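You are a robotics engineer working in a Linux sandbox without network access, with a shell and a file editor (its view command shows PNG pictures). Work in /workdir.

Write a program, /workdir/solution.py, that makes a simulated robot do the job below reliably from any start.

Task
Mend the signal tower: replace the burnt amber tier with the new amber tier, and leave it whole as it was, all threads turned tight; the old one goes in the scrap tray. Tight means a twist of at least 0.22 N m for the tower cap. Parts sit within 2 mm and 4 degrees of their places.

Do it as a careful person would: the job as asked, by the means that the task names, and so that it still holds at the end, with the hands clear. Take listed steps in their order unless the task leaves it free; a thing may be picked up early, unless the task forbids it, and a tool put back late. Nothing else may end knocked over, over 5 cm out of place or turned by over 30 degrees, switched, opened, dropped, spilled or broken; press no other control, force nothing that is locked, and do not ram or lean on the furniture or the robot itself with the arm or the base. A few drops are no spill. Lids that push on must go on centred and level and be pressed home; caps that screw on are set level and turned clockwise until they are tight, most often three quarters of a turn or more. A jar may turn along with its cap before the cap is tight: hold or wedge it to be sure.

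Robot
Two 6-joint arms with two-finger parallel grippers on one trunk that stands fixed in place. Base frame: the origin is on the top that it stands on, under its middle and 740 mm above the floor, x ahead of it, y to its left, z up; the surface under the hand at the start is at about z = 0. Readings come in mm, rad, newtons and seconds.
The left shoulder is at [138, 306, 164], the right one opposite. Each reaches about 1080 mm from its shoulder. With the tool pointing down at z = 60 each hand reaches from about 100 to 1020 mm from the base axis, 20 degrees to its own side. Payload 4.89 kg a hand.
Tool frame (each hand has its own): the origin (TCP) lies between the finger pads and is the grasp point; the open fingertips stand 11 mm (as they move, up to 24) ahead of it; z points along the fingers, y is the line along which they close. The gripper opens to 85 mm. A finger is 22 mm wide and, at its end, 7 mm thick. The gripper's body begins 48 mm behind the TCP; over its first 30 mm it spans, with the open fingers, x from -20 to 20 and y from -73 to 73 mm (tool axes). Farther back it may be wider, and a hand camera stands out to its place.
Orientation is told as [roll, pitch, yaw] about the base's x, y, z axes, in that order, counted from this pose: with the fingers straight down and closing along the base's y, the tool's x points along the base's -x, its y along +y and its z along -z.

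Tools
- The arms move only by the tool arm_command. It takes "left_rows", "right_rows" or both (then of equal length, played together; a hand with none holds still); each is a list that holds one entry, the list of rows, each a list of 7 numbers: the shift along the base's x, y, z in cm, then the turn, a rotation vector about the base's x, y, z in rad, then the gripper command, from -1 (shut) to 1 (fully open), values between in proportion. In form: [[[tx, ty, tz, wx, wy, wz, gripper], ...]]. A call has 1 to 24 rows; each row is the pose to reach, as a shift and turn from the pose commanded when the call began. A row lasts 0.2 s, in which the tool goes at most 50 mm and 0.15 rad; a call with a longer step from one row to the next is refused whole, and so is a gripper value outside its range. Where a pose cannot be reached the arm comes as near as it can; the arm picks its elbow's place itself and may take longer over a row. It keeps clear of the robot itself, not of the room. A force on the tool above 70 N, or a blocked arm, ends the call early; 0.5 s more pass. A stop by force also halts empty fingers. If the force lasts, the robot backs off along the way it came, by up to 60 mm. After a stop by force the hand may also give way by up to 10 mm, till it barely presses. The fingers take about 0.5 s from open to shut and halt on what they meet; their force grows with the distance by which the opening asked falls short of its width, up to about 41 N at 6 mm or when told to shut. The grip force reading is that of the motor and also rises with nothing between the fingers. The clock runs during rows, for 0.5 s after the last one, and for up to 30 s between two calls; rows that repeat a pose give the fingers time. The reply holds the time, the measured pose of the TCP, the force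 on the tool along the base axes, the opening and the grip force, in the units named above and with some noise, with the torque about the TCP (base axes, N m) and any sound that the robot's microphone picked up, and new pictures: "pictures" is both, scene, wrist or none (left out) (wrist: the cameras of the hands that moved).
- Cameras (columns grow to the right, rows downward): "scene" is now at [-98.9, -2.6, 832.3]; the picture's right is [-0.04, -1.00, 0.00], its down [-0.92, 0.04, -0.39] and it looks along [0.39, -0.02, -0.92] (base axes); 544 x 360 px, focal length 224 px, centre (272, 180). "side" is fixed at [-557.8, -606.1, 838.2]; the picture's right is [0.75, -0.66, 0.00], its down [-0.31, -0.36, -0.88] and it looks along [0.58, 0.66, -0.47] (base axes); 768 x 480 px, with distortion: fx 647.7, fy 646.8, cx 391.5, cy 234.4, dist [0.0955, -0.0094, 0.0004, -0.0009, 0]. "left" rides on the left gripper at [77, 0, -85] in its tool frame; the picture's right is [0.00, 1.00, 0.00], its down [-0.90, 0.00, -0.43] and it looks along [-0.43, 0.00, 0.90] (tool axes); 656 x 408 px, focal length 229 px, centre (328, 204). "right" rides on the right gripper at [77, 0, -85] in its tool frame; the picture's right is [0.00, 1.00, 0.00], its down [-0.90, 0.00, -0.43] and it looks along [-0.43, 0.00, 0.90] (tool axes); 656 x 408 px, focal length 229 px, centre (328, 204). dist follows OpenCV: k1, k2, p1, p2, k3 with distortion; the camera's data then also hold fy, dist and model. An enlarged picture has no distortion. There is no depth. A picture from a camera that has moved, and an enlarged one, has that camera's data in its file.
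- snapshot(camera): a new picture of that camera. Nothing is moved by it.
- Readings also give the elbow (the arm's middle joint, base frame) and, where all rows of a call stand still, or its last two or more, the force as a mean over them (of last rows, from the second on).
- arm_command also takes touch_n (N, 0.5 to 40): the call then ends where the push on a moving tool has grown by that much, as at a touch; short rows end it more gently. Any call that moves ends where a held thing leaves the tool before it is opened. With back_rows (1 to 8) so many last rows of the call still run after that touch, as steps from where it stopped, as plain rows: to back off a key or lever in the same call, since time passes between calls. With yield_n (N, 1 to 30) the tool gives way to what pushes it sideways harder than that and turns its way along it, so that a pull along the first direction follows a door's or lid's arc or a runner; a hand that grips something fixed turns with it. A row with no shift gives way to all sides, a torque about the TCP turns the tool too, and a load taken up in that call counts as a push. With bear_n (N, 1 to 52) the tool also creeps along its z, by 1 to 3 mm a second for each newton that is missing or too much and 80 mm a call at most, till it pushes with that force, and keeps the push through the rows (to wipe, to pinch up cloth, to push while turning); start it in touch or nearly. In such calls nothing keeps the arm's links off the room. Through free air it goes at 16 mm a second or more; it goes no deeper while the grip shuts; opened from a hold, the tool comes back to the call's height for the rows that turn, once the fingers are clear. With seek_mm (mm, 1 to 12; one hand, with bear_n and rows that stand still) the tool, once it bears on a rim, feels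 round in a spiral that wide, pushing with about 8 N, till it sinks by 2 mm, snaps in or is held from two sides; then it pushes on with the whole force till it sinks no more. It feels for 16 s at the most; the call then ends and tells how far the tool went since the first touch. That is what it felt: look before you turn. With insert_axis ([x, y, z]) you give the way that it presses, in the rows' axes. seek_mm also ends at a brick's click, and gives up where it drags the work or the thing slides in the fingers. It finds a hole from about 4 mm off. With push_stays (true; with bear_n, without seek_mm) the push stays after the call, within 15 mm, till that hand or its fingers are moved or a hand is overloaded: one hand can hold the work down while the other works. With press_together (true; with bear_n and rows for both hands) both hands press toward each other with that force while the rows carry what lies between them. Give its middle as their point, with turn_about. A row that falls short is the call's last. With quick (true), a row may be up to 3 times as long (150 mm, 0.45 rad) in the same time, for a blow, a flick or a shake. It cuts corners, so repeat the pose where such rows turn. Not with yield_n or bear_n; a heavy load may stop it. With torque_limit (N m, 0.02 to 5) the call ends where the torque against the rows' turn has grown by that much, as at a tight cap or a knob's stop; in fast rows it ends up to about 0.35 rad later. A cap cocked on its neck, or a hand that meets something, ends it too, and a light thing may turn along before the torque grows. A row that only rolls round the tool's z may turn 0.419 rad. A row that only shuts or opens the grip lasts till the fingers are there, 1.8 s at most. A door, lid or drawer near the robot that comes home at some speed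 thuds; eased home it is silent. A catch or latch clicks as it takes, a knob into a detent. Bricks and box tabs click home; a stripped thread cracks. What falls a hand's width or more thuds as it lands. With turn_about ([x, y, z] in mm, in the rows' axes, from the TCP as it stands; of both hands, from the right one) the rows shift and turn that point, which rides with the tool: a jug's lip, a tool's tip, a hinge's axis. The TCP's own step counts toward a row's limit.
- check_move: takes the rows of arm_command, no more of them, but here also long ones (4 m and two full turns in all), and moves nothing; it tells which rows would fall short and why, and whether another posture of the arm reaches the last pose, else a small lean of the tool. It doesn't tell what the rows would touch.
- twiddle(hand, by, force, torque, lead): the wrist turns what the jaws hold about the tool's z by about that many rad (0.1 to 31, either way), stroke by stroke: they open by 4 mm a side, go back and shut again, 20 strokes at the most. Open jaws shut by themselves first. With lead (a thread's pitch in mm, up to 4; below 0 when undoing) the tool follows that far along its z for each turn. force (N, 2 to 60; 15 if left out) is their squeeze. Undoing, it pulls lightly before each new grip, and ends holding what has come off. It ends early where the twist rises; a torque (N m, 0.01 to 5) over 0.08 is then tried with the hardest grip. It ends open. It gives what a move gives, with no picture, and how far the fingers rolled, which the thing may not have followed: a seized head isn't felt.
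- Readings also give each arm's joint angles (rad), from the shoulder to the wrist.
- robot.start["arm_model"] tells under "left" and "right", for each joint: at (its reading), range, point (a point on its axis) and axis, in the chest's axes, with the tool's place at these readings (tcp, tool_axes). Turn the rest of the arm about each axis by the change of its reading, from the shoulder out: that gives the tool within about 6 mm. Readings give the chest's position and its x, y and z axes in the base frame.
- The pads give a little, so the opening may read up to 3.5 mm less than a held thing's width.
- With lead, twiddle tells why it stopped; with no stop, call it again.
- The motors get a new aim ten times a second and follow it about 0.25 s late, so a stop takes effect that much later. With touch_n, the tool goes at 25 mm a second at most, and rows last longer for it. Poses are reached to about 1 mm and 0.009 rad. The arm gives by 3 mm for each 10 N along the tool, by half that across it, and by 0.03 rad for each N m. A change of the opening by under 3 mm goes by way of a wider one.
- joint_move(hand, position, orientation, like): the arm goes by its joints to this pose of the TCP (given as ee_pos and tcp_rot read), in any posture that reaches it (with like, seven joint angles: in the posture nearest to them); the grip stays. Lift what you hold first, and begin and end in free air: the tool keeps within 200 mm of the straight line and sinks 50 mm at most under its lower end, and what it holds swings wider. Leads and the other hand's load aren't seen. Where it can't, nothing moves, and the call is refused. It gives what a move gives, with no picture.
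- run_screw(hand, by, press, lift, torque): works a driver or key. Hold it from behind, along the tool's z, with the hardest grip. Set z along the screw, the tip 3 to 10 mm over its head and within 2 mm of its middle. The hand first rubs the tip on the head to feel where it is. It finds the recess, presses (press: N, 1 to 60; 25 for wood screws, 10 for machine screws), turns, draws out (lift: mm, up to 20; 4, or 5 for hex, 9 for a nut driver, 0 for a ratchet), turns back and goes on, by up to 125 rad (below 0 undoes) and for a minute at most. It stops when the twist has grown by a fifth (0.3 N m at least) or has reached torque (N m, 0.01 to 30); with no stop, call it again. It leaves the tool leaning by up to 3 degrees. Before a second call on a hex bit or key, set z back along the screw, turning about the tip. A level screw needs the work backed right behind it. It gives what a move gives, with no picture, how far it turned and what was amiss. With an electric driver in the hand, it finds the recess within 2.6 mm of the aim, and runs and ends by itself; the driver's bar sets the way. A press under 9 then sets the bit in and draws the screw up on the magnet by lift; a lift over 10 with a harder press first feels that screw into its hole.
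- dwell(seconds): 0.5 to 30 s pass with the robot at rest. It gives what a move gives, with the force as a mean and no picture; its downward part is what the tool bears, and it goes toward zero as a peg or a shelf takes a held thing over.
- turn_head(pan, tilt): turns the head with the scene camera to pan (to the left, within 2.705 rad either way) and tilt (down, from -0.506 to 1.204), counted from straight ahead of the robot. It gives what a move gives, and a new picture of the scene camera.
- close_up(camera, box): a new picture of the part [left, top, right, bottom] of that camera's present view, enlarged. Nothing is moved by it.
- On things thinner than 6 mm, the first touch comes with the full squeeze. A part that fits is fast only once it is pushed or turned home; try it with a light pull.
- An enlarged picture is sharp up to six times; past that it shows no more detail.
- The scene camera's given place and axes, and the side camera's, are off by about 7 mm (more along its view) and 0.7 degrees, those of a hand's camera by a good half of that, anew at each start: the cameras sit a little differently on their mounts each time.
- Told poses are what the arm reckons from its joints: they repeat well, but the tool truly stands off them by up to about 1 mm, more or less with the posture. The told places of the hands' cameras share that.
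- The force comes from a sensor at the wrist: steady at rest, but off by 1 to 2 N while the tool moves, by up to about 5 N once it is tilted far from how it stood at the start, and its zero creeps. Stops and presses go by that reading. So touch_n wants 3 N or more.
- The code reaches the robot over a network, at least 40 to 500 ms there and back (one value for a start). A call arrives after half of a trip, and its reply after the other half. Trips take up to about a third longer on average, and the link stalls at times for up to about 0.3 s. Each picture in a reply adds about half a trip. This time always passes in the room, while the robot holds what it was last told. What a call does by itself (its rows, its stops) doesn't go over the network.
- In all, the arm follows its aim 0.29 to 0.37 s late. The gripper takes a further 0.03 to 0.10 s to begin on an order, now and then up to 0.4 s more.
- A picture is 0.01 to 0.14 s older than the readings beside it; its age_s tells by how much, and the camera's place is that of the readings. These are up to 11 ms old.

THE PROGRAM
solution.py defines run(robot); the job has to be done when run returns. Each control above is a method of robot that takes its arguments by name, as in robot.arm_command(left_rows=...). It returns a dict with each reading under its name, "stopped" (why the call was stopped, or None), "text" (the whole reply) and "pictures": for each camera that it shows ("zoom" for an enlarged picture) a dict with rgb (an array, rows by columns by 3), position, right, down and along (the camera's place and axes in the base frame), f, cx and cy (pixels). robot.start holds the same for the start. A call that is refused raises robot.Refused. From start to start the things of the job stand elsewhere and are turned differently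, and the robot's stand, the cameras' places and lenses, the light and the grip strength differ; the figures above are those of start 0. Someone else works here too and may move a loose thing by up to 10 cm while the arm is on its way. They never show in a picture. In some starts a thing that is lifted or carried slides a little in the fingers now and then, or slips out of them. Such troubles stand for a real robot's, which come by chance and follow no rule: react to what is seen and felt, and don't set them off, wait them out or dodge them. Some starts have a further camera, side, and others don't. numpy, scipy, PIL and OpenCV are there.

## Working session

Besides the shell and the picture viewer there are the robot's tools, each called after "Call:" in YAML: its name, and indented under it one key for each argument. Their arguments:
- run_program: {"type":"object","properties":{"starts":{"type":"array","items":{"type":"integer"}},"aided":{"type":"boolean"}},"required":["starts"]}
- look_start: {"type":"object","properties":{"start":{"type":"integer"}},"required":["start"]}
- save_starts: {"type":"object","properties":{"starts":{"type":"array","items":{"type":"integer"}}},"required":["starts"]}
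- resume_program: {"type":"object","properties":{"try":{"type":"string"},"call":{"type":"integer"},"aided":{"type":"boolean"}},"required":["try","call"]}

Start 0 reads:
clock: 0.0
left_ee_pos: [515.7, 569.8, 405.1]
left_tcp_rot: [0.0, 0.002, -0.002]
left_force: [0.0, 0.0, 0.0]
left_torque: [0.0, 0.0, 0.0]
left_finger_gap: 85.3
left_finger_force: 0.0
left_joint angles: [-0.6, -0.063, 0.0, 1.482, 1.417, 1.571, -0.602]
left_elbow: [42.0, 399.1, 587.9]
right_ee_pos: [474.3, -20.1, 393.1]
right_tcp_rot: [0.003, 0.002, -0.002]
right_force: [0.0, 0.0, 0.0]
right_torque: [0.0, 0.0, 0.0]
right_finger_gap: 85.3
right_finger_force: 0.1
right_joint angles: [0.531, 0.169, 0.0, 1.269, 1.438, 1.567, 0.532]
right_elbow: [118.1, -378.0, 582.9]
chest position: [0.0, -0.1, 164.0]
chest axes: [[1.0, -0.0002, 0.0], [0.0002, 1.0, 0.0], [0.0, 0.0, 1.0]]
head pan, tilt: [-0.044, 1.171]
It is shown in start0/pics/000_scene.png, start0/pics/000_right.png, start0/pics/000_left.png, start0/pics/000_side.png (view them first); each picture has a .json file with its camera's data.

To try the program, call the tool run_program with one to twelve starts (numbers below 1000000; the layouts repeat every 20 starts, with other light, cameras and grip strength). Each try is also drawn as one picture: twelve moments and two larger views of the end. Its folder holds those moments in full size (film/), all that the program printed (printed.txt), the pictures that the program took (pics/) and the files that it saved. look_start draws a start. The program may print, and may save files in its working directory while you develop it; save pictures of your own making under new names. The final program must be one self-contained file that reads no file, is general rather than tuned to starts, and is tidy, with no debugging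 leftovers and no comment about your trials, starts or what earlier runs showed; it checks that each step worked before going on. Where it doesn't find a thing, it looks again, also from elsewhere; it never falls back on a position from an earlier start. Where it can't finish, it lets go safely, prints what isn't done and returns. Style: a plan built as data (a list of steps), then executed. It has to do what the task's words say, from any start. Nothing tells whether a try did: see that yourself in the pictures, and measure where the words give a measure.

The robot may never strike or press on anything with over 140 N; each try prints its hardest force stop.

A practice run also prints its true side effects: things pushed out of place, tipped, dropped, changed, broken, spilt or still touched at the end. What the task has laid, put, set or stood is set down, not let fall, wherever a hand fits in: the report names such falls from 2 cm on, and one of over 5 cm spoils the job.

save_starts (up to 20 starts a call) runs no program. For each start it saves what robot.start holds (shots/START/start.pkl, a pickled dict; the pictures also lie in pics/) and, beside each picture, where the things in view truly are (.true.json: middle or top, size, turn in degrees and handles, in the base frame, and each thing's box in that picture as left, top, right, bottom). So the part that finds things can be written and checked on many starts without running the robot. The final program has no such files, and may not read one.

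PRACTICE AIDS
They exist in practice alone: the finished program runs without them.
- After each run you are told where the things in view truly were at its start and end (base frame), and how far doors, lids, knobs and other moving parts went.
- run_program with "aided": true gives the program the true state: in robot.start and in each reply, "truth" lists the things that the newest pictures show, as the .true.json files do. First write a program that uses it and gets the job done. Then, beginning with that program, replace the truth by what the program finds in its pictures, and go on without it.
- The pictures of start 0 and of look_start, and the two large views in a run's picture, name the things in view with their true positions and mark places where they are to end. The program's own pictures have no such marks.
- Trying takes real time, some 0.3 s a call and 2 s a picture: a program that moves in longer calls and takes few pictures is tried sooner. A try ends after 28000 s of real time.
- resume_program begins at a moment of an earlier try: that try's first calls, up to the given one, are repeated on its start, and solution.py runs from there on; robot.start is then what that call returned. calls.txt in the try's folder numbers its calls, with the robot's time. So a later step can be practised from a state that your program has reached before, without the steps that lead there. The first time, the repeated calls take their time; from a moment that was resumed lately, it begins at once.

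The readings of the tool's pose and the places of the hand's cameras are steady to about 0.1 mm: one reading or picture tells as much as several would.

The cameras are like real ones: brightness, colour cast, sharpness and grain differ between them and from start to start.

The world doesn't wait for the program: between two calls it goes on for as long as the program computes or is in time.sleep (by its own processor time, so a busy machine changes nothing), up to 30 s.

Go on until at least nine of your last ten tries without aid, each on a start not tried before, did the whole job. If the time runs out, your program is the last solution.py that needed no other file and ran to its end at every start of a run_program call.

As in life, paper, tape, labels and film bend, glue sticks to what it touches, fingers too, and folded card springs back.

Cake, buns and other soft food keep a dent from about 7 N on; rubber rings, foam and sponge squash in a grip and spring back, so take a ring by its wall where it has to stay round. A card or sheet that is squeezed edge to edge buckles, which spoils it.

```bash
cd /workdir; ls -laR . | head -50; for f in start0/pics/*.json; do echo $f; cat $f; echo; done
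```

```text
.:
total 16
drwxr-xr-x  4 agent agent 4096 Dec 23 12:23 .
drwxr-xr-x 22 root  root  4096 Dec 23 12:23 ..
drwxr-xr-x  2 agent agent 4096 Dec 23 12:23 pics
drwxr-xr-x  3 agent agent 4096 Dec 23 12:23 start0

./pics:
total 8
drwxr-xr-x 2 agent agent 4096 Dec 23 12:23 .
drwxr-xr-x 4 agent agent 4096 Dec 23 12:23 ..

./start0:
total 12
drwxr-xr-x 3 agent agent 4096 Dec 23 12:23 .
drwxr-xr-x 4 agent agent 4096 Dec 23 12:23 ..
drwxr-xr-x 2 agent agent 4096 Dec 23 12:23 pics

./start0/pics:
total 1636
drwxr-xr-x 2 agent agent   4096 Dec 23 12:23 .
drwxr-xr-x 3 agent agent   4096 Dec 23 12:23 ..
-rw-r--r-- 1 agent agent    194 Jan  1  1970 000_left.json
-rw-r--r-- 1 agent agent 354892 Jan  1  1970 000_left.png
-rw-r--r-- 1 agent agent    189 Jan  1  1970 000_right.json
-rw-r--r-- 1 agent agent 410502 Jan  1  1970 000_right.png
-rw-r--r-- 1 agent agent    193 Jan  1  1970 000_scene.json
-rw-r--r-- 1 agent agent 297918 Jan  1  1970 000_scene.png
-rw-r--r-- 1 agent agent    276 Jan  1  1970 000_side.json
-rw-r--r-- 1 agent agent 580733 Jan  1  1970 000_side.png
start0/pics/000_left.json
{"position": [438.2, 570.1, 489.7], "right": [0.0022, 1.0, -0.0019], "down": [0.9038, -0.0011, 0.4279], "along": [0.4279, -0.0027, -0.9038], "f": 229.4, "cx": 328.0, "cy": 204.0, "age_s": 0.083}
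start0/pics/000_right.json
{"position": [398.2, -20.2, 477.1], "right": [0.0017, 1.0, 0.002], "down": [0.904, -0.0024, 0.4274], "along": [0.4274, 0.0011, -0.904], "f": 229.4, "cx": 328.0, "cy": 204.0, "age_s": 0.065}
start0/pics/000_scene.json
{"position": [-98.9, -2.6, 832.3], "right": [-0.0439, -0.999, 0.0], "down": [-0.9206, 0.0404, -0.3885], "along": [0.3881, -0.017, -0.9215], "f": 224.2, "cx": 272.0, "cy": 180.0, "age_s": 0.071}
start0/pics/000_side.json
{"position": [-557.8, -606.1, 838.2], "right": [0.7535, -0.6575, 0.0], "down": [-0.3112, -0.3566, -0.8809], "along": [0.5792, 0.6637, -0.4733], "f": 647.7, "cx": 391.5, "cy": 234.4, "fy": 646.8, "dist": [0.0955, -0.0094, 0.0004, -0.0009, 0], "model": "radial", "age_s": 0.071}
```

View /workdir/start0/pics/000_scene.png

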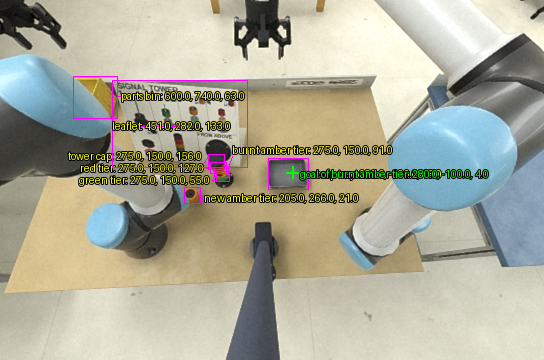

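View /workdir/start0/pics/000_right.png

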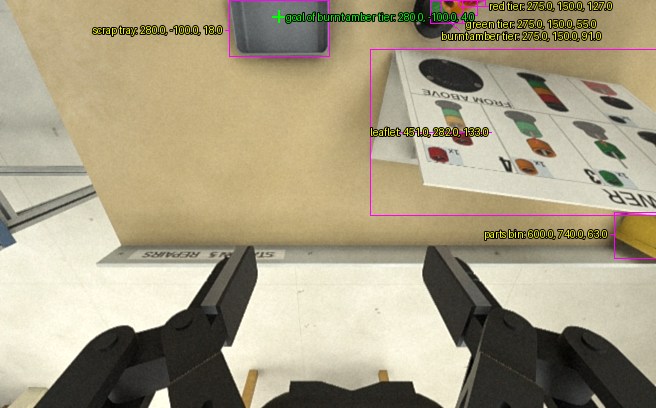

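View /workdir/start0/pics/000_left.png

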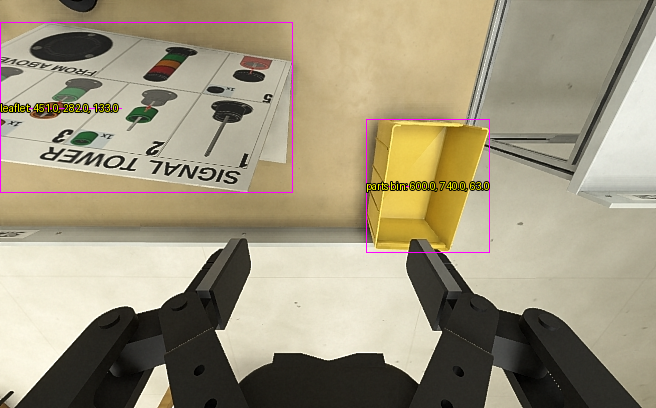

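View /workdir/start0/pics/000_side.png

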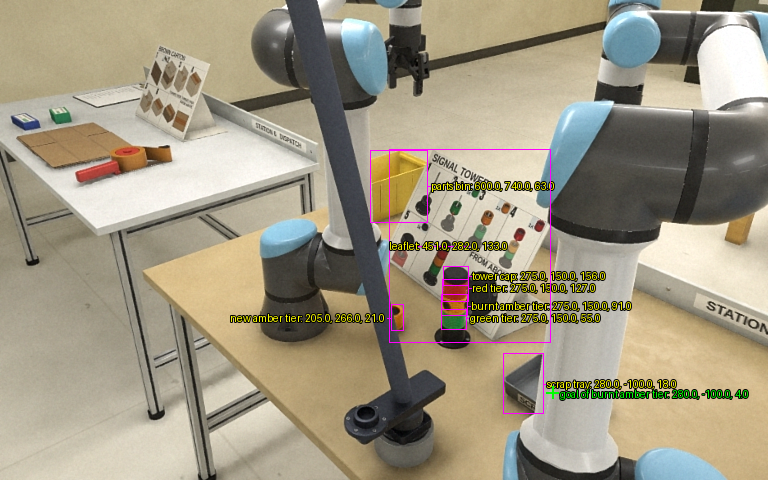

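Call:
save_starts:
  starts: [0,1,2,3,4,5,6,7,8,9,10,11,12,13,14,15,16,17,18,19]

```text
shots/0: start.pkl, pics/000_scene.true.json, pics/000_right.true.json, pics/000_left.true.json, pics/000_side.true.json
shots/1: start.pkl, pics/000_scene.true.json, pics/000_right.true.json, pics/000_left.true.json, pics/000_side.true.json
shots/2: start.pkl, pics/000_scene.true.json, pics/000_right.true.json, pics/000_left.true.json, pics/000_side.true.json
shots/3: start.pkl, pics/000_scene.true.json, pics/000_right.true.json, pics/000_left.true.json, pics/000_side.true.json
shots/4: start.pkl, pics/000_scene.true.json, pics/000_right.true.json, pics/000_left.true.json, pics/000_side.true.json
shots/5: start.pkl, pics/000_scene.true.json, pics/000_right.true.json, pics/000_left.true.json, pics/000_side.true.json
shots/6: start.pkl, pics/000_scene.true.json, pics/000_right.true.json, pics/000_left.true.json, pics/000_side.true.json
shots/7: start.pkl, pics/000_scene.true.json, pics/000_right.true.json, pics/000_left.true.json, pics/000_side.true.json
shots/8: start.pkl, pics/000_scene.true.json, pics/000_right.true.json, pics/000_left.true.json, pics/000_side.true.json
shots/9: start.pkl, pics/000_scene.true.json, pics/000_right.true.json, pics/000_left.true.json, pics/000_side.true.json
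shots/10: start.pkl, pics/000_scene.true.json, pics/000_right.true.json, pics/000_left.true.json, pics/000_side.true.json
shots/11: start.pkl, pics/000_scene.true.json, pics/000_right.true.json, pics/000_left.true.json, pics/000_side.true.json
shots/12: start.pkl, pics/000_scene.true.json, pics/000_right.true.json, pics/000_left.true.json, pics/000_side.true.json
shots/13: start.pkl, pics/000_scene.true.json, pics/000_right.true.json, pics/000_left.true.json, pics/000_side.true.json
shots/14: start.pkl, pics/000_scene.true.json, pics/000_right.true.json, pics/000_left.true.json, pics/000_side.true.json
shots/15: start.pkl, pics/000_scene.true.json, pics/000_right.true.json, pics/000_left.true.json, pics/000_side.true.json
shots/16: start.pkl, pics/000_scene.true.json, pics/000_right.true.json, pics/000_left.true.json, pics/000_side.true.json
shots/17: start.pkl, pics/000_scene.true.json, pics/000_right.true.json, pics/000_left.true.json, pics/000_side.true.json
shots/18: start.pkl, pics/000_scene.true.json, pics/000_right.true.json, pics/000_left.true.json, pics/000_side.true.json
shots/19: start.pkl, pics/000_scene.true.json, pics/000_right.true.json, pics/000_left.true.json, pics/000_side.true.json
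```

```bash
cd /workdir; ls -R shots | head -40; ls pics | head; nproc; free -g; python3 -c "import cv2, scipy, numpy; print(cv2.__version__, scipy.__version__, numpy.__version__)"; python3 --version; pip list 2>/dev/null
```

```text
shots:
0
1
10
11
12
13
14
15
16
17
18
19
2
3
4
5
6
7
8
9

shots/0:
pics
start.pkl

shots/0/pics:
000_left.json
000_left.png
000_left.true.json
000_right.json
000_right.png
000_right.true.json
000_scene.json
000_scene.png
000_scene.true.json
000_side.json
000_side.png
000_side.true.json

2
               total        used        free      shared  buff/cache   available
Mem:               3           0           3           0           0           3
Swap:              0           0           0
4.12.0 1.16.1 2.3.5
Python 3.13.15
```

```bash
cd /workdir; cat shots/0/pics/000_scene.true.json; echo; cat shots/0/pics/000_side.true.json; echo; python3 -c "
import pickle
s=pickle.load(open('shots/0/start.pkl','rb'))
for k,v in s.items():
    if k=='pictures':
        for c,p in v.items(): print(c,{kk:(vv if kk!='rgb' else vv.shape) for kk,vv in p.items()})
    else: print(k,repr(v))
"
```

```text
{"time_s": 0.0, "things": [{"name": "green tier", "centre": [275.0, 150.0, 55.0], "size": [48.0, 48.0, 42.0], "yaw": -90.0, "tilt": 0, "foot_top_z": [34.0, 76.0], "box": [216, 171, 229, 181]}, {"name": "new amber tier", "centre": [205.0, 266.0, 21.0], "size": [48.0, 48.0, 42.0], "yaw": -96.0, "tilt": 0, "foot_top_z": [0.0, 42.0], "box": [184, 187, 200, 203]}, {"name": "red tier", "centre": [275.0, 150.0, 127.0], "size": [48.0, 48.0, 42.0], "yaw": -90.0, "tilt": 0, "foot_top_z": [106.0, 148.0], "box": [210, 162, 226, 173]}, {"name": "tower cap", "centre": [275.0, 150.0, 156.0], "size": [50.0, 50.0, 16.0], "yaw": -90.0, "tilt": 0, "foot_top_z": [148.0, 164.0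], "box": [208, 154, 224, 169]}, {"name": "burnt amber tier", "centre": [275.0, 150.0, 91.0], "size": [48.0, 48.0, 42.0], "yaw": -90.0, "tilt": 0, "foot_top_z": [70.0, 112.0], "box": [214, 167, 228, 177]}, {"name": "scrap tray", "top": [280.0, -100.0, 4.0], "size": [132.0, 102.0], "yaw": -90.0}, {"name": "parts bin", "centre": [600.0, 740.0, 63.0], "size": [150.0, 235.0, 125.0], "yaw": -92.0, "tilt": 0, "foot_top_z": [0.0, 125.0], "handles": [[486.0, 744.0, 65.0]], "box": [73, 76, 117, 118]}, {"name": "leaflet", "centre": [451.0, 282.0, 133.0], "size": [420.0, 193.0, 265.0], "yaw": -98.0, "tilt": 0, "foot_top_z": [0.0, 265.0], "box": [112, 80, 247, 167]}, {"name": "scrap tray", "centre": [280.0, -100.0, 18.0], "size": [150.0, 120.0, 35.0], "yaw": -90.0, "tilt": 0, "foot_top_z": [0.0, 35.0], "box": [268, 158, 308, 189]}]}
{"time_s": 0.0, "things": [{"name": "green tier", "centre": [275.0, 150.0, 55.0], "size": [48.0, 48.0, 42.0], "yaw": -90.0, "tilt": 0, "foot_top_z": [34.0, 76.0], "box": [441, 309, 466, 329]}, {"name": "new amber tier", "centre": [205.0, 266.0, 21.0], "size": [48.0, 48.0, 42.0], "yaw": -96.0, "tilt": 0, "foot_top_z": [0.0, 42.0], "box": [391, 304, 403, 330]}, {"name": "red tier", "centre": [275.0, 150.0, 127.0], "size": [48.0, 48.0, 42.0], "yaw": -90.0, "tilt": 0, "foot_top_z": [106.0, 148.0], "box": [442, 279, 468, 301]}, {"name": "tower cap", "centre": [275.0, 150.0, 156.0], "size": [50.0, 50.0, 16.0], "yaw": -90.0, "tilt": 0, "foot_top_z": [148.0, 164.0], "box": [443, 266, 468, 285]}, {"name": "burnt amber tier", "centre": [275.0, 150.0, 91.0], "size": [48.0, 48.0, 42.0], "yaw": -90.0, "tilt": 0, "foot_top_z": [70.0, 112.0], "box": [441, 294, 467, 315]}, {"name": "scrap tray", "top": [280.0, -100.0, 4.0], "size": [132.0, 102.0], "yaw": -90.0}, {"name":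 "parts bin", "centre": [600.0, 740.0, 63.0], "size": [150.0, 235.0, 125.0], "yaw": -92.0, "tilt": 0, "foot_top_z": [0.0, 125.0], "handles": [[486.0, 744.0, 65.0]], "box": [370, 150, 427, 222]}, {"name": "leaflet", "centre": [451.0, 282.0, 133.0], "size": [420.0, 193.0, 265.0], "yaw": -98.0, "tilt": 0, "foot_top_z": [0.0, 265.0], "box": [389, 149, 550, 342]}, {"name": "scrap tray", "centre": [280.0, -100.0, 18.0], "size": [150.0, 120.0, 35.0], "yaw": -90.0, "tilt": 0, "foot_top_z": [0.0, 35.0], "box": [503, 353, 543, 413]}]}
stopped None
text 'clock: 0.0\nleft_ee_pos: [515.7, 569.8, 405.1]\nleft_tcp_rot: [0.0, 0.002, -0.002]\nleft_force: [0.0, 0.0, 0.0]\nleft_torque: [0.0, 0.0, 0.0]\nleft_finger_gap: 85.3\nleft_finger_force: 0.0\nleft_joint angles: [-0.6, -0.063, 0.0, 1.482, 1.417, 1.571, -0.602]\nleft_elbow: [42.0, 399.1, 587.9]\nright_ee_pos: [474.3, -20.1, 393.1]\nright_tcp_rot: [0.003, 0.002, -0.002]\nright_force: [0.0, 0.0, 0.0]\nright_torque: [0.0, 0.0, 0.0]\nright_finger_gap: 85.3\nright_finger_force: 0.1\nright_joint angles: [0.531, 0.169, 0.0, 1.269, 1.438, 1.567, 0.532]\nright_elbow: [118.1, -378.0, 582.9]\nchest position: [0.0, -0.1, 164.0]\nchest axes: [[1.0, -0.0002, 0.0], [0.0002, 1.0, 0.0], [0.0, 0.0, 1.0]]\nhead pan, tilt: [-0.044, 1.171]'
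clock 0.0
left_ee_pos [515.7, 569.8, 405.1]
left_tcp_rot [0.0, 0.002, -0.002]
left_force [0.0, 0.0, 0.0]
left_torque [0.0, 0.0, 0.0]
left_finger_gap 85.3
left_finger_force 0.0
left_joint angles [-0.6, -0.063, 0.0, 1.482, 1.417, 1.571, -0.602]
left_elbow [42.0, 399.1, 587.9]
right_ee_pos [474.3, -20.1, 393.1]
right_tcp_rot [0.003, 0.002, -0.002]
right_force [0.0, 0.0, 0.0]
right_torque [0.0, 0.0, 0.0]
right_finger_gap 85.3
right_finger_force 0.1
right_joint angles [0.531, 0.169, 0.0, 1.269, 1.438, 1.567, 0.532]
right_elbow [118.1, -378.0, 582.9]
chest position [0.0, -0.1, 164.0]
chest axes [[1.0, -0.0002, 0.0], [0.0002, 1.0, 0.0], [0.0, 0.0, 1.0]]
head pan, tilt [-0.044, 1.171]
scene {'position': array([-98.9,  -2.6, 832.3]), 'right': array([-0.0439, -0.999 ,  0.    ]), 'down': array([-0.9206,  0.0404, -0.3885]), 'along': array([ 0.3881, -0.017 , -0.9215]), 'f': 224.2, 'cx': 272.0, 'cy': 180.0, 'age_s': 0.071, 'rgb': (360, 544, 3)}
right {'position': array([398.2, -20.2, 477.1]), 'right': array([0.0017, 1.    , 0.002 ]), 'down': array([ 0.904 , -0.0024,  0.4274]), 'along': array([ 0.4274,  0.0011, -0.904 ]), 'f': 229.4, 'cx': 328.0, 'cy': 204.0, 'age_s': 0.065, 'rgb': (408, 656, 3)}
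left {'position': array([438.2, 570.1, 489.7]), 'right': array([ 0.0022,  1.    , -0.0019]), 'down': array([ 0.9038, -0.0011,  0.4279]), 'along': array([ 0.4279, -0.0027, -0.9038]), 'f': 229.4, 'cx': 328.0, 'cy': 204.0, 'age_s': 0.083, 'rgb': (408, 656, 3)}
side {'position': array([-557.8, -606.1,  838.2]), 'right': array([ 0.7535, -0.6575,  0.    ]), 'down': array([-0.3112, -0.3566, -0.8809]), 'along': array([ 0.5792,  0.6637, -0.4733]), 'f': 647.7, 'cx': 391.5, 'cy': 234.4, 'fy': 646.8, 'dist': array([ 0.0955, -0.0094,  0.0004, -0.0009,  0.    ]), 'model': 'radial', 'age_s': 0.071, 'rgb': (480, 768, 3)}
arm_model {'left': {'at': [-0.60109, -0.06266, 0.0, 1.48178, 1.41738, 1.57115, -0.60231], 'range': [[-2.96706, 2.96706], [-1.65806, 1.95477], [0.0, 0.0], [0.03491, 2.86234], [-1.15192, 4.76475], [-2.96706, 2.96706], [-3.05433, 3.05433]], 'point': [[60.0, 420.0, 0.0], [138.0, 306.2, 0.0], [138.0, 306.2, 0.0], [42.0, 399.2, 424.2], [361.6, 618.3, 483.4], [433.4, 513.5, 483.4], [515.7, 570.0, 383.3]], 'axis': [[0.0, 0.0, -1.0], [-0.5655, 0.8248, 0.0], [0.0, 0.0, 0.0], [-0.5655, 0.8248, 0.0], [0.5655, -0.8248, 0.0], [0.8248, 0.5655, -0.0018], [0.0016, 0.0007, 1.0]], 'slides': [False, False, False, False, False, False, False], 'tcp': [515.5, 569.9, 241.2], 'tool_axes': [[-1.0, 0.0013, 0.0016], [0.0013, 1.0, -0.0007], [-0.0016, -0.0007, -1.0]]}, 'right': {'at': [0.53128, 0.16912, 0.0, 1.26851, 1.43745, 1.56661, 0.53215], 'range': [[-2.96706, 2.96706], [-1.65806, 1.95477], [0.0, 0.0], [0.03491, 2.86234], [-1.15192, 4.76475], [-2.96706, 2.96706], [-3.05433, 3.05433]], 'point': [[60.0, -420.0, 0.0], [-9.9, -301.0, 0.0], [-9.9, -301.0, 0.0], [118.1, -377.7, 419.0], [453.1, -180.9, 471.1], [388.7, -71.4, 471.1], [474.7, -20.4, 371.1]], 'axis': [[0.0, 0.0, 1.0], [-0.5066, 0.8622, 0.0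], [0.0, 0.0, 0.0], [-0.5066, 0.8622, 0.0], [0.5066, -0.8622, 0.0], [-0.8622, -0.5066, 0.0001], [-0.0022, 0.0036, -1.0]], 'slides': [False, False, False, False, False, False, False], 'tcp': [474.4, -19.9, 229.0], 'tool_axes': [[-1.0, 0.001, 0.0022], [0.001, 1.0, 0.0035], [-0.0022, 0.0036, -1.0]]}}
```

```bash
cd /workdir; cat > lay.py <<'E'
import json,glob,pickle,os
for s in range(20):
    th={}
    for f in glob.glob(f'shots/{s}/pics/*.true.json'):
        for t in json.load(open(f))['things']:
            if 'centre' in t: th[t['name']]=t
    st=pickle.load(open(f'shots/{s}/start.pkl','rb'))
    print('==',s,list(st['pictures']),st['left_ee_pos'],st['right_ee_pos'],st['head pan, tilt'], st['chest position'])
    for n,t in sorted(th.items()): print('   ',n,t['centre'],t['size'],t['yaw'])
E
python3 lay.py
```

```text
== 0 ['scene', 'right', 'left', 'side'] [515.7, 569.8, 405.1] [474.3, -20.1, 393.1] [-0.044, 1.171] [0.0, -0.1, 164.0]
    burnt amber tier [275.0, 150.0, 91.0] [48.0, 48.0, 42.0] -90.0
    green tier [275.0, 150.0, 55.0] [48.0, 48.0, 42.0] -90.0
    leaflet [451.0, 282.0, 133.0] [420.0, 193.0, 265.0] -98.0
    new amber tier [205.0, 266.0, 21.0] [48.0, 48.0, 42.0] -96.0
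    parts bin [600.0, 740.0, 63.0] [150.0, 235.0, 125.0] -92.0
    red tier [275.0, 150.0, 127.0] [48.0, 48.0, 42.0] -90.0
    scrap tray [280.0, -100.0, 18.0] [150.0, 120.0, 35.0] -90.0
    tower cap [275.0, 150.0, 156.0] [50.0, 50.0, 16.0] -90.0
== 1 ['scene', 'right', 'left', 'side'] [507.8, 239.9, 376.4] [499.5, -254.8, 438.9] [0.017, 1.133] [0.1, 0.0, 163.8]
    burnt amber tier [275.0, 0.0, 91.0] [48.0, 48.0, 42.0] -90.0
    green tier [275.0, 0.0, 55.0] [48.0, 48.0, 42.0] -90.0
    leaflet [531.0, 243.0, 133.0] [420.0, 193.0, 265.0] -71.0
    new amber tier [248.0, 193.0, 21.0] [48.0, 48.0, 42.0] 41.0
    red tier [275.0, 0.0, 127.0] [48.0, 48.0, 42.0] -90.0
    tower cap [275.0, 0.0, 156.0] [50.0, 50.0, 16.0] -90.0
== 2 ['scene', 'right', 'left', 'side'] [464.4, 99.3, 407.6] [503.3, -348.7, 393.3] [-0.319, 1.105] [0.0, 0.0, 164.0]
    burnt amber tier [225.0, 0.0, 91.0] [48.0, 48.0, 42.0] -90.0
    green tier [225.0, 0.0, 55.0] [48.0, 48.0, 42.0] -90.0
    leaflet [501.0, 150.0, 133.0] [420.0, 193.0, 265.0] -81.0
    new amber tier [236.0, 89.0, 21.0] [48.0, 48.0, 42.0] -57.0
    red tier [225.0, 0.0, 127.0] [48.0, 48.0, 42.0] -90.0
    tower cap [225.0, 0.0, 156.0] [50.0, 50.0, 16.0] -90.0
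== 3 ['scene', 'right', 'left', 'side'] [557.1, 237.3, 340.1] [516.5, -218.9, 400.7] [0.038, 1.168] [-0.1, -0.1, 164.0]
    burnt amber tier [225.0, 50.0, 91.0] [48.0, 48.0, 42.0] -90.0
    green tier [225.0, 50.0, 55.0] [48.0, 48.0, 42.0] -90.0
    leaflet [504.0, 231.0, 133.0] [420.0, 193.0, 265.0] -109.0
    new amber tier [299.0, 138.0, 21.0] [48.0, 48.0, 42.0] -170.0
    red tier [225.0, 50.0, 127.0] [48.0, 48.0, 42.0] -90.0
    tower cap [225.0, 50.0, 156.0] [50.0, 50.0, 16.0] -90.0
== 4 ['scene', 'right', 'left', 'side'] [482.1, 474.2, 341.2] [474.3, -4.0, 402.3] [0.188, 1.194] [-0.0, -0.0, 164.1]
    burnt amber tier [225.0, 100.0, 91.0] [48.0, 48.0, 42.0] -90.0
    green tier [225.0, 100.0, 55.0] [48.0, 48.0, 42.0] -90.0
    leaflet [537.0, 288.0, 133.0] [420.0, 193.0, 265.0] -91.0
    new amber tier [8.0, 255.0, 21.0] [48.0, 48.0, 42.0] 149.0
    parts bin [550.0, 690.0, 63.0] [150.0, 235.0, 125.0] -92.0
    red tier [225.0, 100.0, 127.0] [48.0, 48.0, 42.0] -90.0
    tower cap [225.0, 100.0, 156.0] [50.0, 50.0, 16.0] -90.0
== 5 ['scene', 'right', 'left', 'side'] [469.2, 308.4, 443.1] [378.7, -86.4, 441.9] [-0.162, 1.112] [0.1, 0.2, 164.0]
    burnt amber tier [325.0, 100.0, 91.0] [48.0, 48.0, 42.0] -90.0
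    green tier [325.0, 100.0, 55.0] [48.0, 48.0, 42.0] -90.0
    leaflet [611.0, 337.0, 133.0] [420.0, 193.0, 265.0] -70.0
    new amber tier [266.0, -10.0, 21.0] [48.0, 48.0, 42.0] -42.0
    red tier [325.0, 100.0, 127.0] [48.0, 48.0, 42.0] -90.0
    scrap tray [330.0, -150.0, 18.0] [150.0, 120.0, 35.0] -90.0
    tower cap [325.0, 100.0, 156.0] [50.0, 50.0, 16.0] -90.0
== 6 ['scene', 'right', 'left', 'side'] [528.2, 379.6, 345.8] [473.0, -36.5, 441.1] [0.126, 1.073] [-0.1, 0.0, 163.9]
    burnt amber tier [325.0, 150.0, 91.0] [48.0, 48.0, 42.0] -90.0
    green tier [325.0, 150.0, 55.0] [48.0, 48.0, 42.0] -90.0
    leaflet [596.0, 384.0, 133.0] [420.0, 193.0, 265.0] -81.0
    new amber tier [280.0, 45.0, 21.0] [48.0, 48.0, 42.0] -57.0
    red tier [325.0, 150.0, 127.0] [48.0, 48.0, 42.0] -90.0
    tower cap [325.0, 150.0, 156.0] [50.0, 50.0, 16.0] -90.0
== 7 ['scene', 'right', 'left', 'side'] [553.1, 243.0, 343.7] [488.6, -276.0, 409.7] [-0.148, 1.162] [-0.1, 0.2, 164.0]
    burnt amber tier [275.0, 0.0, 91.0] [48.0, 48.0, 42.0] -90.0
    green tier [275.0, 0.0, 55.0] [48.0, 48.0, 42.0] -90.0
    leaflet [527.0, 230.0, 133.0] [420.0, 193.0, 265.0] -99.0
    new amber tier [210.0, 211.0, 21.0] [48.0, 48.0, 42.0] 34.0
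    red tier [275.0, 0.0, 127.0] [48.0, 48.0, 42.0] -90.0
    tower cap [275.0, 0.0, 156.0] [50.0, 50.0, 16.0] -90.0
== 8 ['scene', 'right', 'left', 'side'] [509.8, 236.1, 413.8] [380.6, -77.2, 439.9] [-0.175, 1.002] [0.1, -0.1, 163.9]
    burnt amber tier [325.0, 50.0, 91.0] [48.0, 48.0, 42.0] -90.0
    green tier [325.0, 50.0, 55.0] [48.0, 48.0, 42.0] -90.0
    leaflet [654.0, 254.0, 133.0] [420.0, 193.0, 265.0] -85.0
    new amber tier [485.0, 244.0, 21.0] [48.0, 48.0, 42.0] 87.0
    red tier [325.0, 50.0, 127.0] [48.0, 48.0, 42.0] -90.0
    tower cap [325.0, 50.0, 156.0] [50.0, 50.0, 16.0] -90.0
== 9 ['scene', 'right', 'left', 'side'] [506.2, 394.3, 364.6] [558.1, -56.3, 358.8] [0.087, 1.105] [0.1, -0.1, 164.1]
    burnt amber tier [275.0, 100.0, 91.0] [48.0, 48.0, 42.0] -90.0
    green tier [275.0, 100.0, 55.0] [48.0, 48.0, 42.0] -90.0
    leaflet [608.0, 293.0, 133.0] [420.0, 193.0, 265.0] -86.0
    new amber tier [401.0, 186.0, 21.0] [48.0, 48.0, 42.0] -132.0
    parts bin [600.0, 690.0, 63.0] [150.0, 235.0, 125.0] -92.0
    red tier [275.0, 100.0, 127.0] [48.0, 48.0, 42.0] -90.0
    tower cap [275.0, 100.0, 156.0] [50.0, 50.0, 16.0] -90.0
== 10 ['scene', 'right', 'left', 'side'] [525.5, 197.4, 350.3] [538.6, -261.7, 369.9] [-0.239, 1.175] [0.0, 0.0, 164.0]
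    burnt amber tier [275.0, 50.0, 91.0] [48.0, 48.0, 42.0] -90.0
    green tier [275.0, 50.0, 55.0] [48.0, 48.0, 42.0] -90.0
    leaflet [486.0, 315.0, 133.0] [420.0, 193.0, 265.0] -105.0
    new amber tier [189.0, 103.0, 21.0] [48.0, 48.0, 42.0] -60.0
    red tier [275.0, 50.0, 127.0] [48.0, 48.0, 42.0] -90.0
    scrap tray [280.0, -200.0, 18.0] [150.0, 120.0, 35.0] -90.0
    tower cap [275.0, 50.0, 156.0] [50.0, 50.0, 16.0] -90.0
== 11 ['scene', 'right', 'left', 'side'] [440.2, 177.2, 432.6] [513.3, -226.3, 359.0] [-0.087, 1.063] [0.1, -0.1, 164.0]
    burnt amber tier [325.0, 0.0, 91.0] [48.0, 48.0, 42.0] -90.0
    green tier [325.0, 0.0, 55.0] [48.0, 48.0, 42.0] -90.0
    leaflet [616.0, 253.0, 133.0] [420.0, 193.0, 265.0] -96.0
    new amber tier [407.0, 255.0, 21.0] [48.0, 48.0, 42.0] -147.0
    red tier [325.0, 0.0, 127.0] [48.0, 48.0, 42.0] -90.0
    scrap tray [330.0, -250.0, 18.0] [150.0, 120.0, 35.0] -90.0
    tower cap [325.0, 0.0, 156.0] [50.0, 50.0, 16.0] -90.0
== 12 ['scene', 'right', 'left', 'side'] [547.6, 123.7, 357.5] [508.3, -389.0, 393.7] [-0.461, 0.979] [-0.1, -0.0, 164.0]
    burnt amber tier [275.0, 0.0, 91.0] [48.0, 48.0, 42.0] -90.0
    green tier [275.0, 0.0, 55.0] [48.0, 48.0, 42.0] -90.0
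    leaflet [557.0, 189.0, 133.0] [420.0, 193.0, 265.0] -77.0
    new amber tier [352.0, -116.0, 21.0] [48.0, 48.0, 42.0] -105.0
    red tier [275.0, 0.0, 127.0] [48.0, 48.0, 42.0] -90.0
    tower cap [275.0, 0.0, 156.0] [50.0, 50.0, 16.0] -90.0
== 13 ['scene', 'right', 'left', 'side'] [459.0, 119.5, 421.4] [458.6, -322.7, 447.7] [-0.66, 0.97] [-0.0, -0.0, 164.0]
    burnt amber tier [325.0, 0.0, 91.0] [48.0, 48.0, 42.0] -90.0
    green tier [325.0, 0.0, 55.0] [48.0, 48.0, 42.0] -90.0
    leaflet [598.0, 267.0, 133.0] [420.0, 193.0, 265.0] -85.0
    new amber tier [430.0, -2.0, 21.0] [48.0, 48.0, 42.0] 86.0
    red tier [325.0, 0.0, 127.0] [48.0, 48.0, 42.0] -90.0
    tower cap [325.0, 0.0, 156.0] [50.0, 50.0, 16.0] -90.0
== 14 ['scene', 'right', 'left', 'side'] [474.0, 30.5, 414.2] [509.7, -388.5, 346.6] [-0.429, 1.082] [0.0, 0.0, 164.0]
    burnt amber tier [325.0, -50.0, 91.0] [48.0, 48.0, 42.0] -90.0
    green tier [325.0, -50.0, 55.0] [48.0, 48.0, 42.0] -90.0
    leaflet [571.0, 139.0, 133.0] [420.0, 193.0, 265.0] -97.0
    new amber tier [209.0, -6.0, 21.0] [48.0, 48.0, 42.0] 15.0
    red tier [325.0, -50.0, 127.0] [48.0, 48.0, 42.0] -90.0
    scrap tray [330.0, -300.0, 18.0] [150.0, 120.0, 35.0] -90.0
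    tower cap [325.0, -50.0, 156.0] [50.0, 50.0, 16.0] -90.0
== 15 ['scene', 'right', 'left', 'side'] [436.4, 352.9, 425.4] [468.8, -69.9, 431.1] [0.033, 1.086] [0.3, 0.1, 164.0]
    burnt amber tier [325.0, 100.0, 91.0] [48.0, 48.0, 42.0] -90.0
    green tier [325.0, 100.0, 55.0] [48.0, 48.0, 42.0] -90.0
    leaflet [549.0, 352.0, 133.0] [420.0, 193.0, 265.0] -88.0
    new amber tier [270.0, 175.0, 21.0] [48.0, 48.0, 42.0] -128.0
    red tier [325.0, 100.0, 127.0] [48.0, 48.0, 42.0] -90.0
    tower cap [325.0, 100.0, 156.0] [50.0, 50.0, 16.0] -90.0
== 16 ['scene', 'right', 'left', 'side'] [507.5, 308.3, 428.6] [520.7, -207.7, 387.1] [-0.061, 1.1] [-0.0, -0.0, 164.0]
    burnt amber tier [325.0, 50.0, 91.0] [48.0, 48.0, 42.0] -90.0
    green tier [325.0, 50.0, 55.0] [48.0, 48.0, 42.0] -90.0
    leaflet [545.0, 253.0, 133.0] [420.0, 193.0, 265.0] -84.0
    new amber tier [261.0, 139.0, 21.0] [48.0, 48.0, 42.0] -138.0
    red tier [325.0, 50.0, 127.0] [48.0, 48.0, 42.0] -90.0
    scrap tray [330.0, -200.0, 18.0] [150.0, 120.0, 35.0] -90.0
    tower cap [325.0, 50.0, 156.0] [50.0, 50.0, 16.0] -90.0
== 17 ['scene', 'right', 'left', 'side'] [455.6, 133.8, 395.7] [508.8, -236.6, 427.8] [-0.054, 1.026] [-0.0, 0.1, 164.0]
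    burnt amber tier [275.0, 0.0, 91.0] [48.0, 48.0, 42.0] -90.0
    green tier [275.0, 0.0, 55.0] [48.0, 48.0, 42.0] -90.0
    leaflet [565.0, 248.0, 133.0] [420.0, 193.0, 265.0] -103.0
    new amber tier [341.0, 215.0, 21.0] [48.0, 48.0, 42.0] -53.0
    red tier [275.0, 0.0, 127.0] [48.0, 48.0, 42.0] -90.0
    tower cap [275.0, 0.0, 156.0] [50.0, 50.0, 16.0] -90.0
== 18 ['scene', 'right', 'left', 'side'] [567.4, 445.3, 357.6] [540.6, -151.0, 369.9] [-0.068, 1.182] [-0.1, -0.0, 164.0]
    burnt amber tier [275.0, 100.0, 91.0] [48.0, 48.0, 42.0] -90.0
    green tier [275.0, 100.0, 55.0] [48.0, 48.0, 42.0] -90.0
    leaflet [483.0, 352.0, 133.0] [420.0, 193.0, 265.0] -93.0
    new amber tier [136.0, 112.0, 21.0] [48.0, 48.0, 42.0] -150.0
    parts bin [600.0, 690.0, 63.0] [150.0, 235.0, 125.0] -92.0
    red tier [275.0, 100.0, 127.0] [48.0, 48.0, 42.0] -90.0
    scrap tray [280.0, -150.0, 18.0] [150.0, 120.0, 35.0] -90.0
    tower cap [275.0, 100.0, 156.0] [50.0, 50.0, 16.0] -90.0
== 19 ['scene', 'right', 'left', 'side'] [452.3, 144.8, 418.5] [557.9, -264.6, 381.0] [-0.155, 1.182] [-0.0, -0.1, 163.9]
    burnt amber tier [275.0, 0.0, 91.0] [48.0, 48.0, 42.0] -90.0
    green tier [275.0, 0.0, 55.0] [48.0, 48.0, 42.0] -90.0
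    leaflet [557.0, 193.0, 133.0] [420.0, 193.0, 265.0] -78.0
    new amber tier [178.0, 239.0, 21.0] [48.0, 48.0, 42.0] -64.0
    red tier [275.0, 0.0, 127.0] [48.0, 48.0, 42.0] -90.0
    tower cap [275.0, 0.0, 156.0] [50.0, 50.0, 16.0] -90.0
```

```bash
cd /workdir; mkdir -p v; python3 -c "
import pickle,numpy as np,cv2
ims=[pickle.load(open(f'shots/{s}/start.pkl','rb'))['pictures']['scene']['rgb'] for s in range(20)]
for k in range(0,20,10):
    a=ims[k:k+10]+[np.zeros_like(ims[0])]*2
    M=np.vstack([np.hstack(a[i*3:i*3+3]) for i in range(4)])
    cv2.imwrite(f'v/scenes{k}.png',M[:,:,::-1])
"
```

```text
(no output)
```

View /workdir/v/scenes0.png

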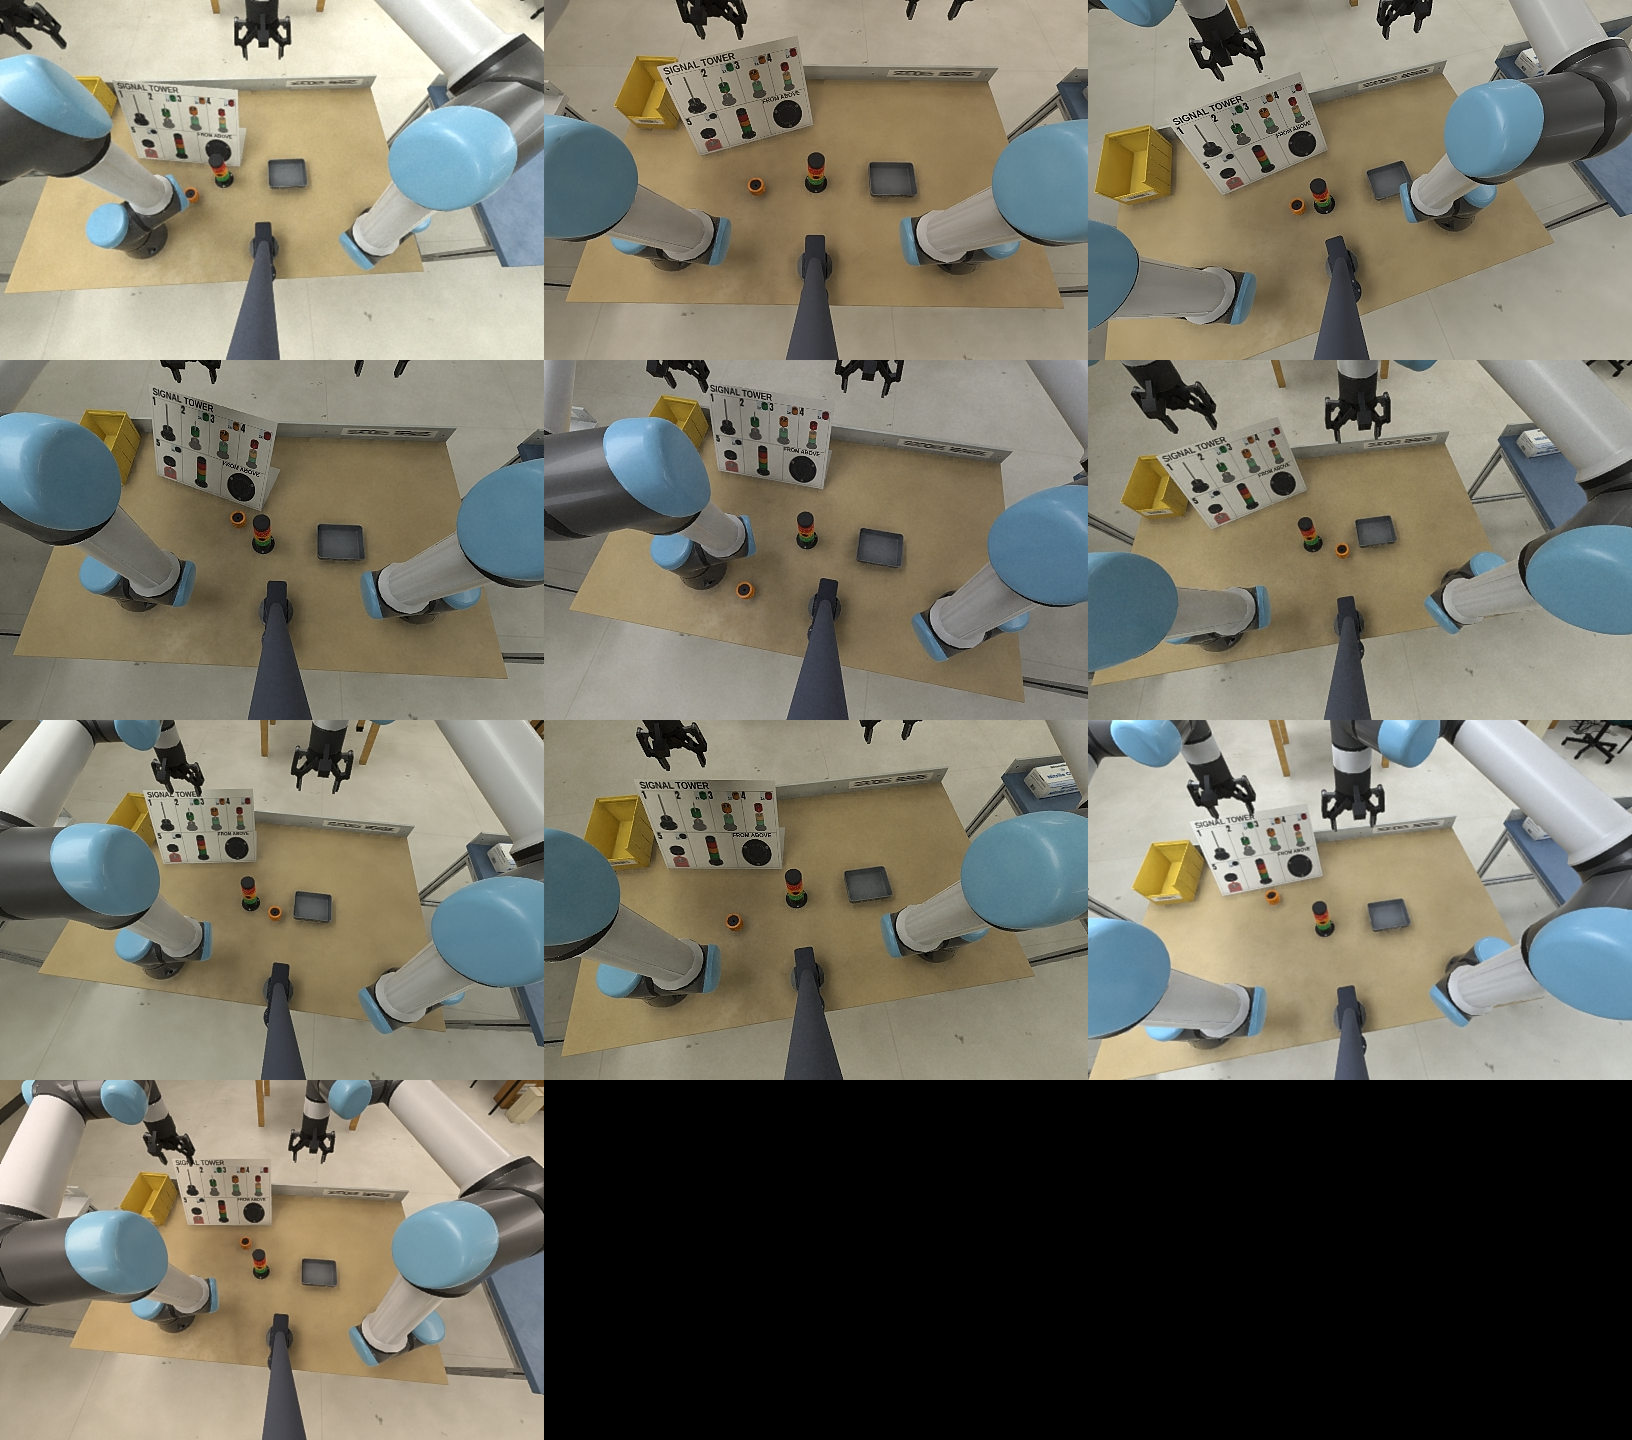

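View /workdir/v/scenes10.png

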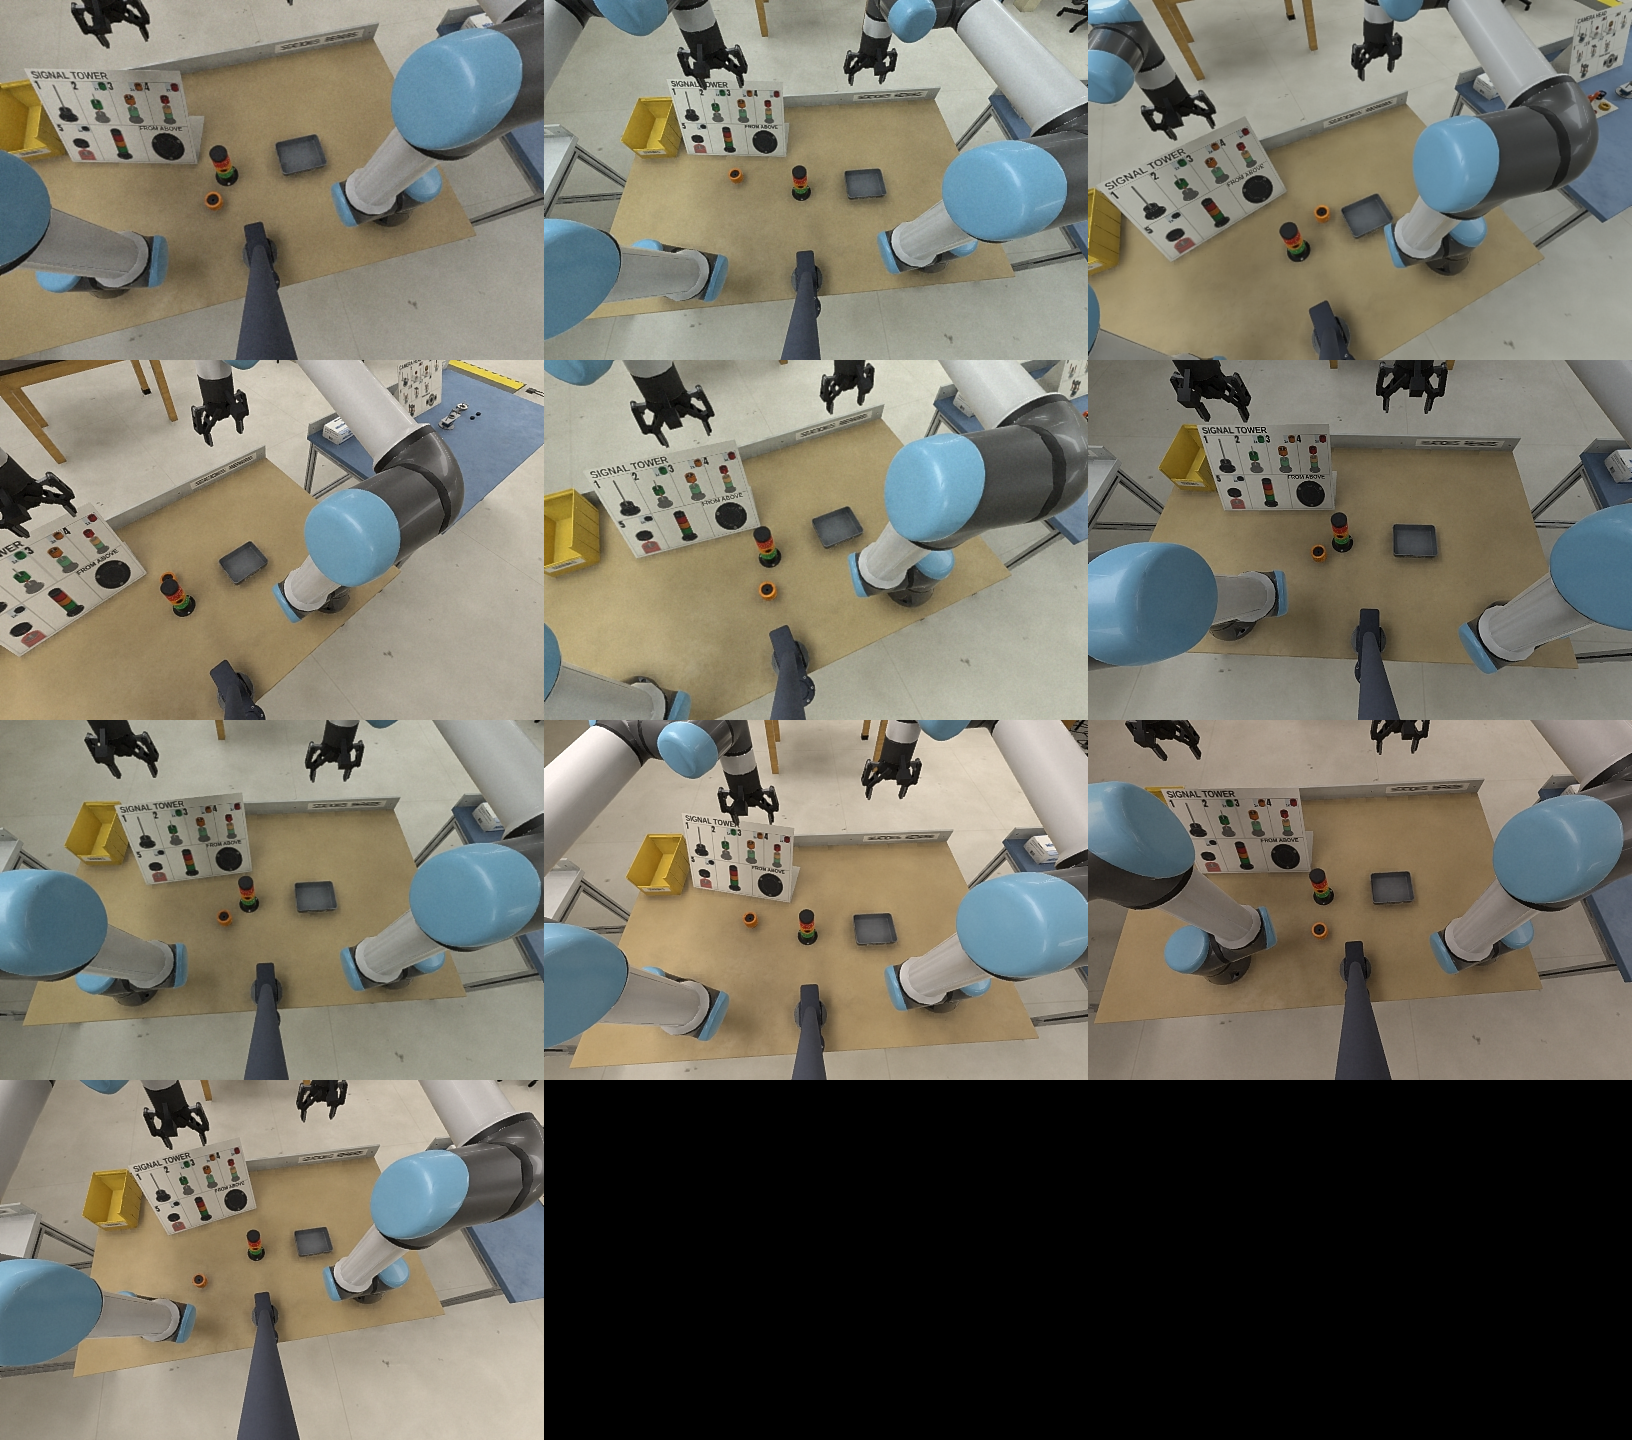

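```bash
cd /workdir; cat > solution.py <<'E'
import numpy as np, cv2
def proj(p,X):
    d=np.array(X,float)-p['position']
    return np.array([p['cx']+p['f']*(d@p['right'])/(d@p['along']),p['cy']+p['f']*(d@p['down'])/(d@p['along'])])
def run(robot):
    s=robot.start
    print(s.keys())
    print(s.get('truth'))
    p=s['pictures']['scene']
    def cu(cam,c,w,h):
        r=robot.close_up(camera=cam,box=[int(c[0]-w/2),int(c[1]-h/2),int(c[0]+w/2),int(c[1]+h/2)])
        z=r['pictures']['zoom']
        print({k:(v if k!='rgb' else v.shape) for k,v in z.items()})
        print(r['text'])
    cu('scene',(194,96),160,120)
    cu('scene',(165,80),80,60)
    cu('scene',(225,75),80,60)
    cu('scene',(175,130),80,60)
    cu('scene',(235,120),80,60)
    cu('scene',proj(p,[275,0,90]),90,60)
    cu('scene',proj(p,[248,193,20]),90,60)
    cu('scene',proj(p,[280,-250,20]),90,60)
    p=s['pictures']['side']
    cu('side',proj(p,[275,0,90]),128,100)
    cu('side',proj(p,[248,193,20]),128,80)
    cu('side',proj(p,[531,243,133]),240,200)
E
```

```text
(no output)
```

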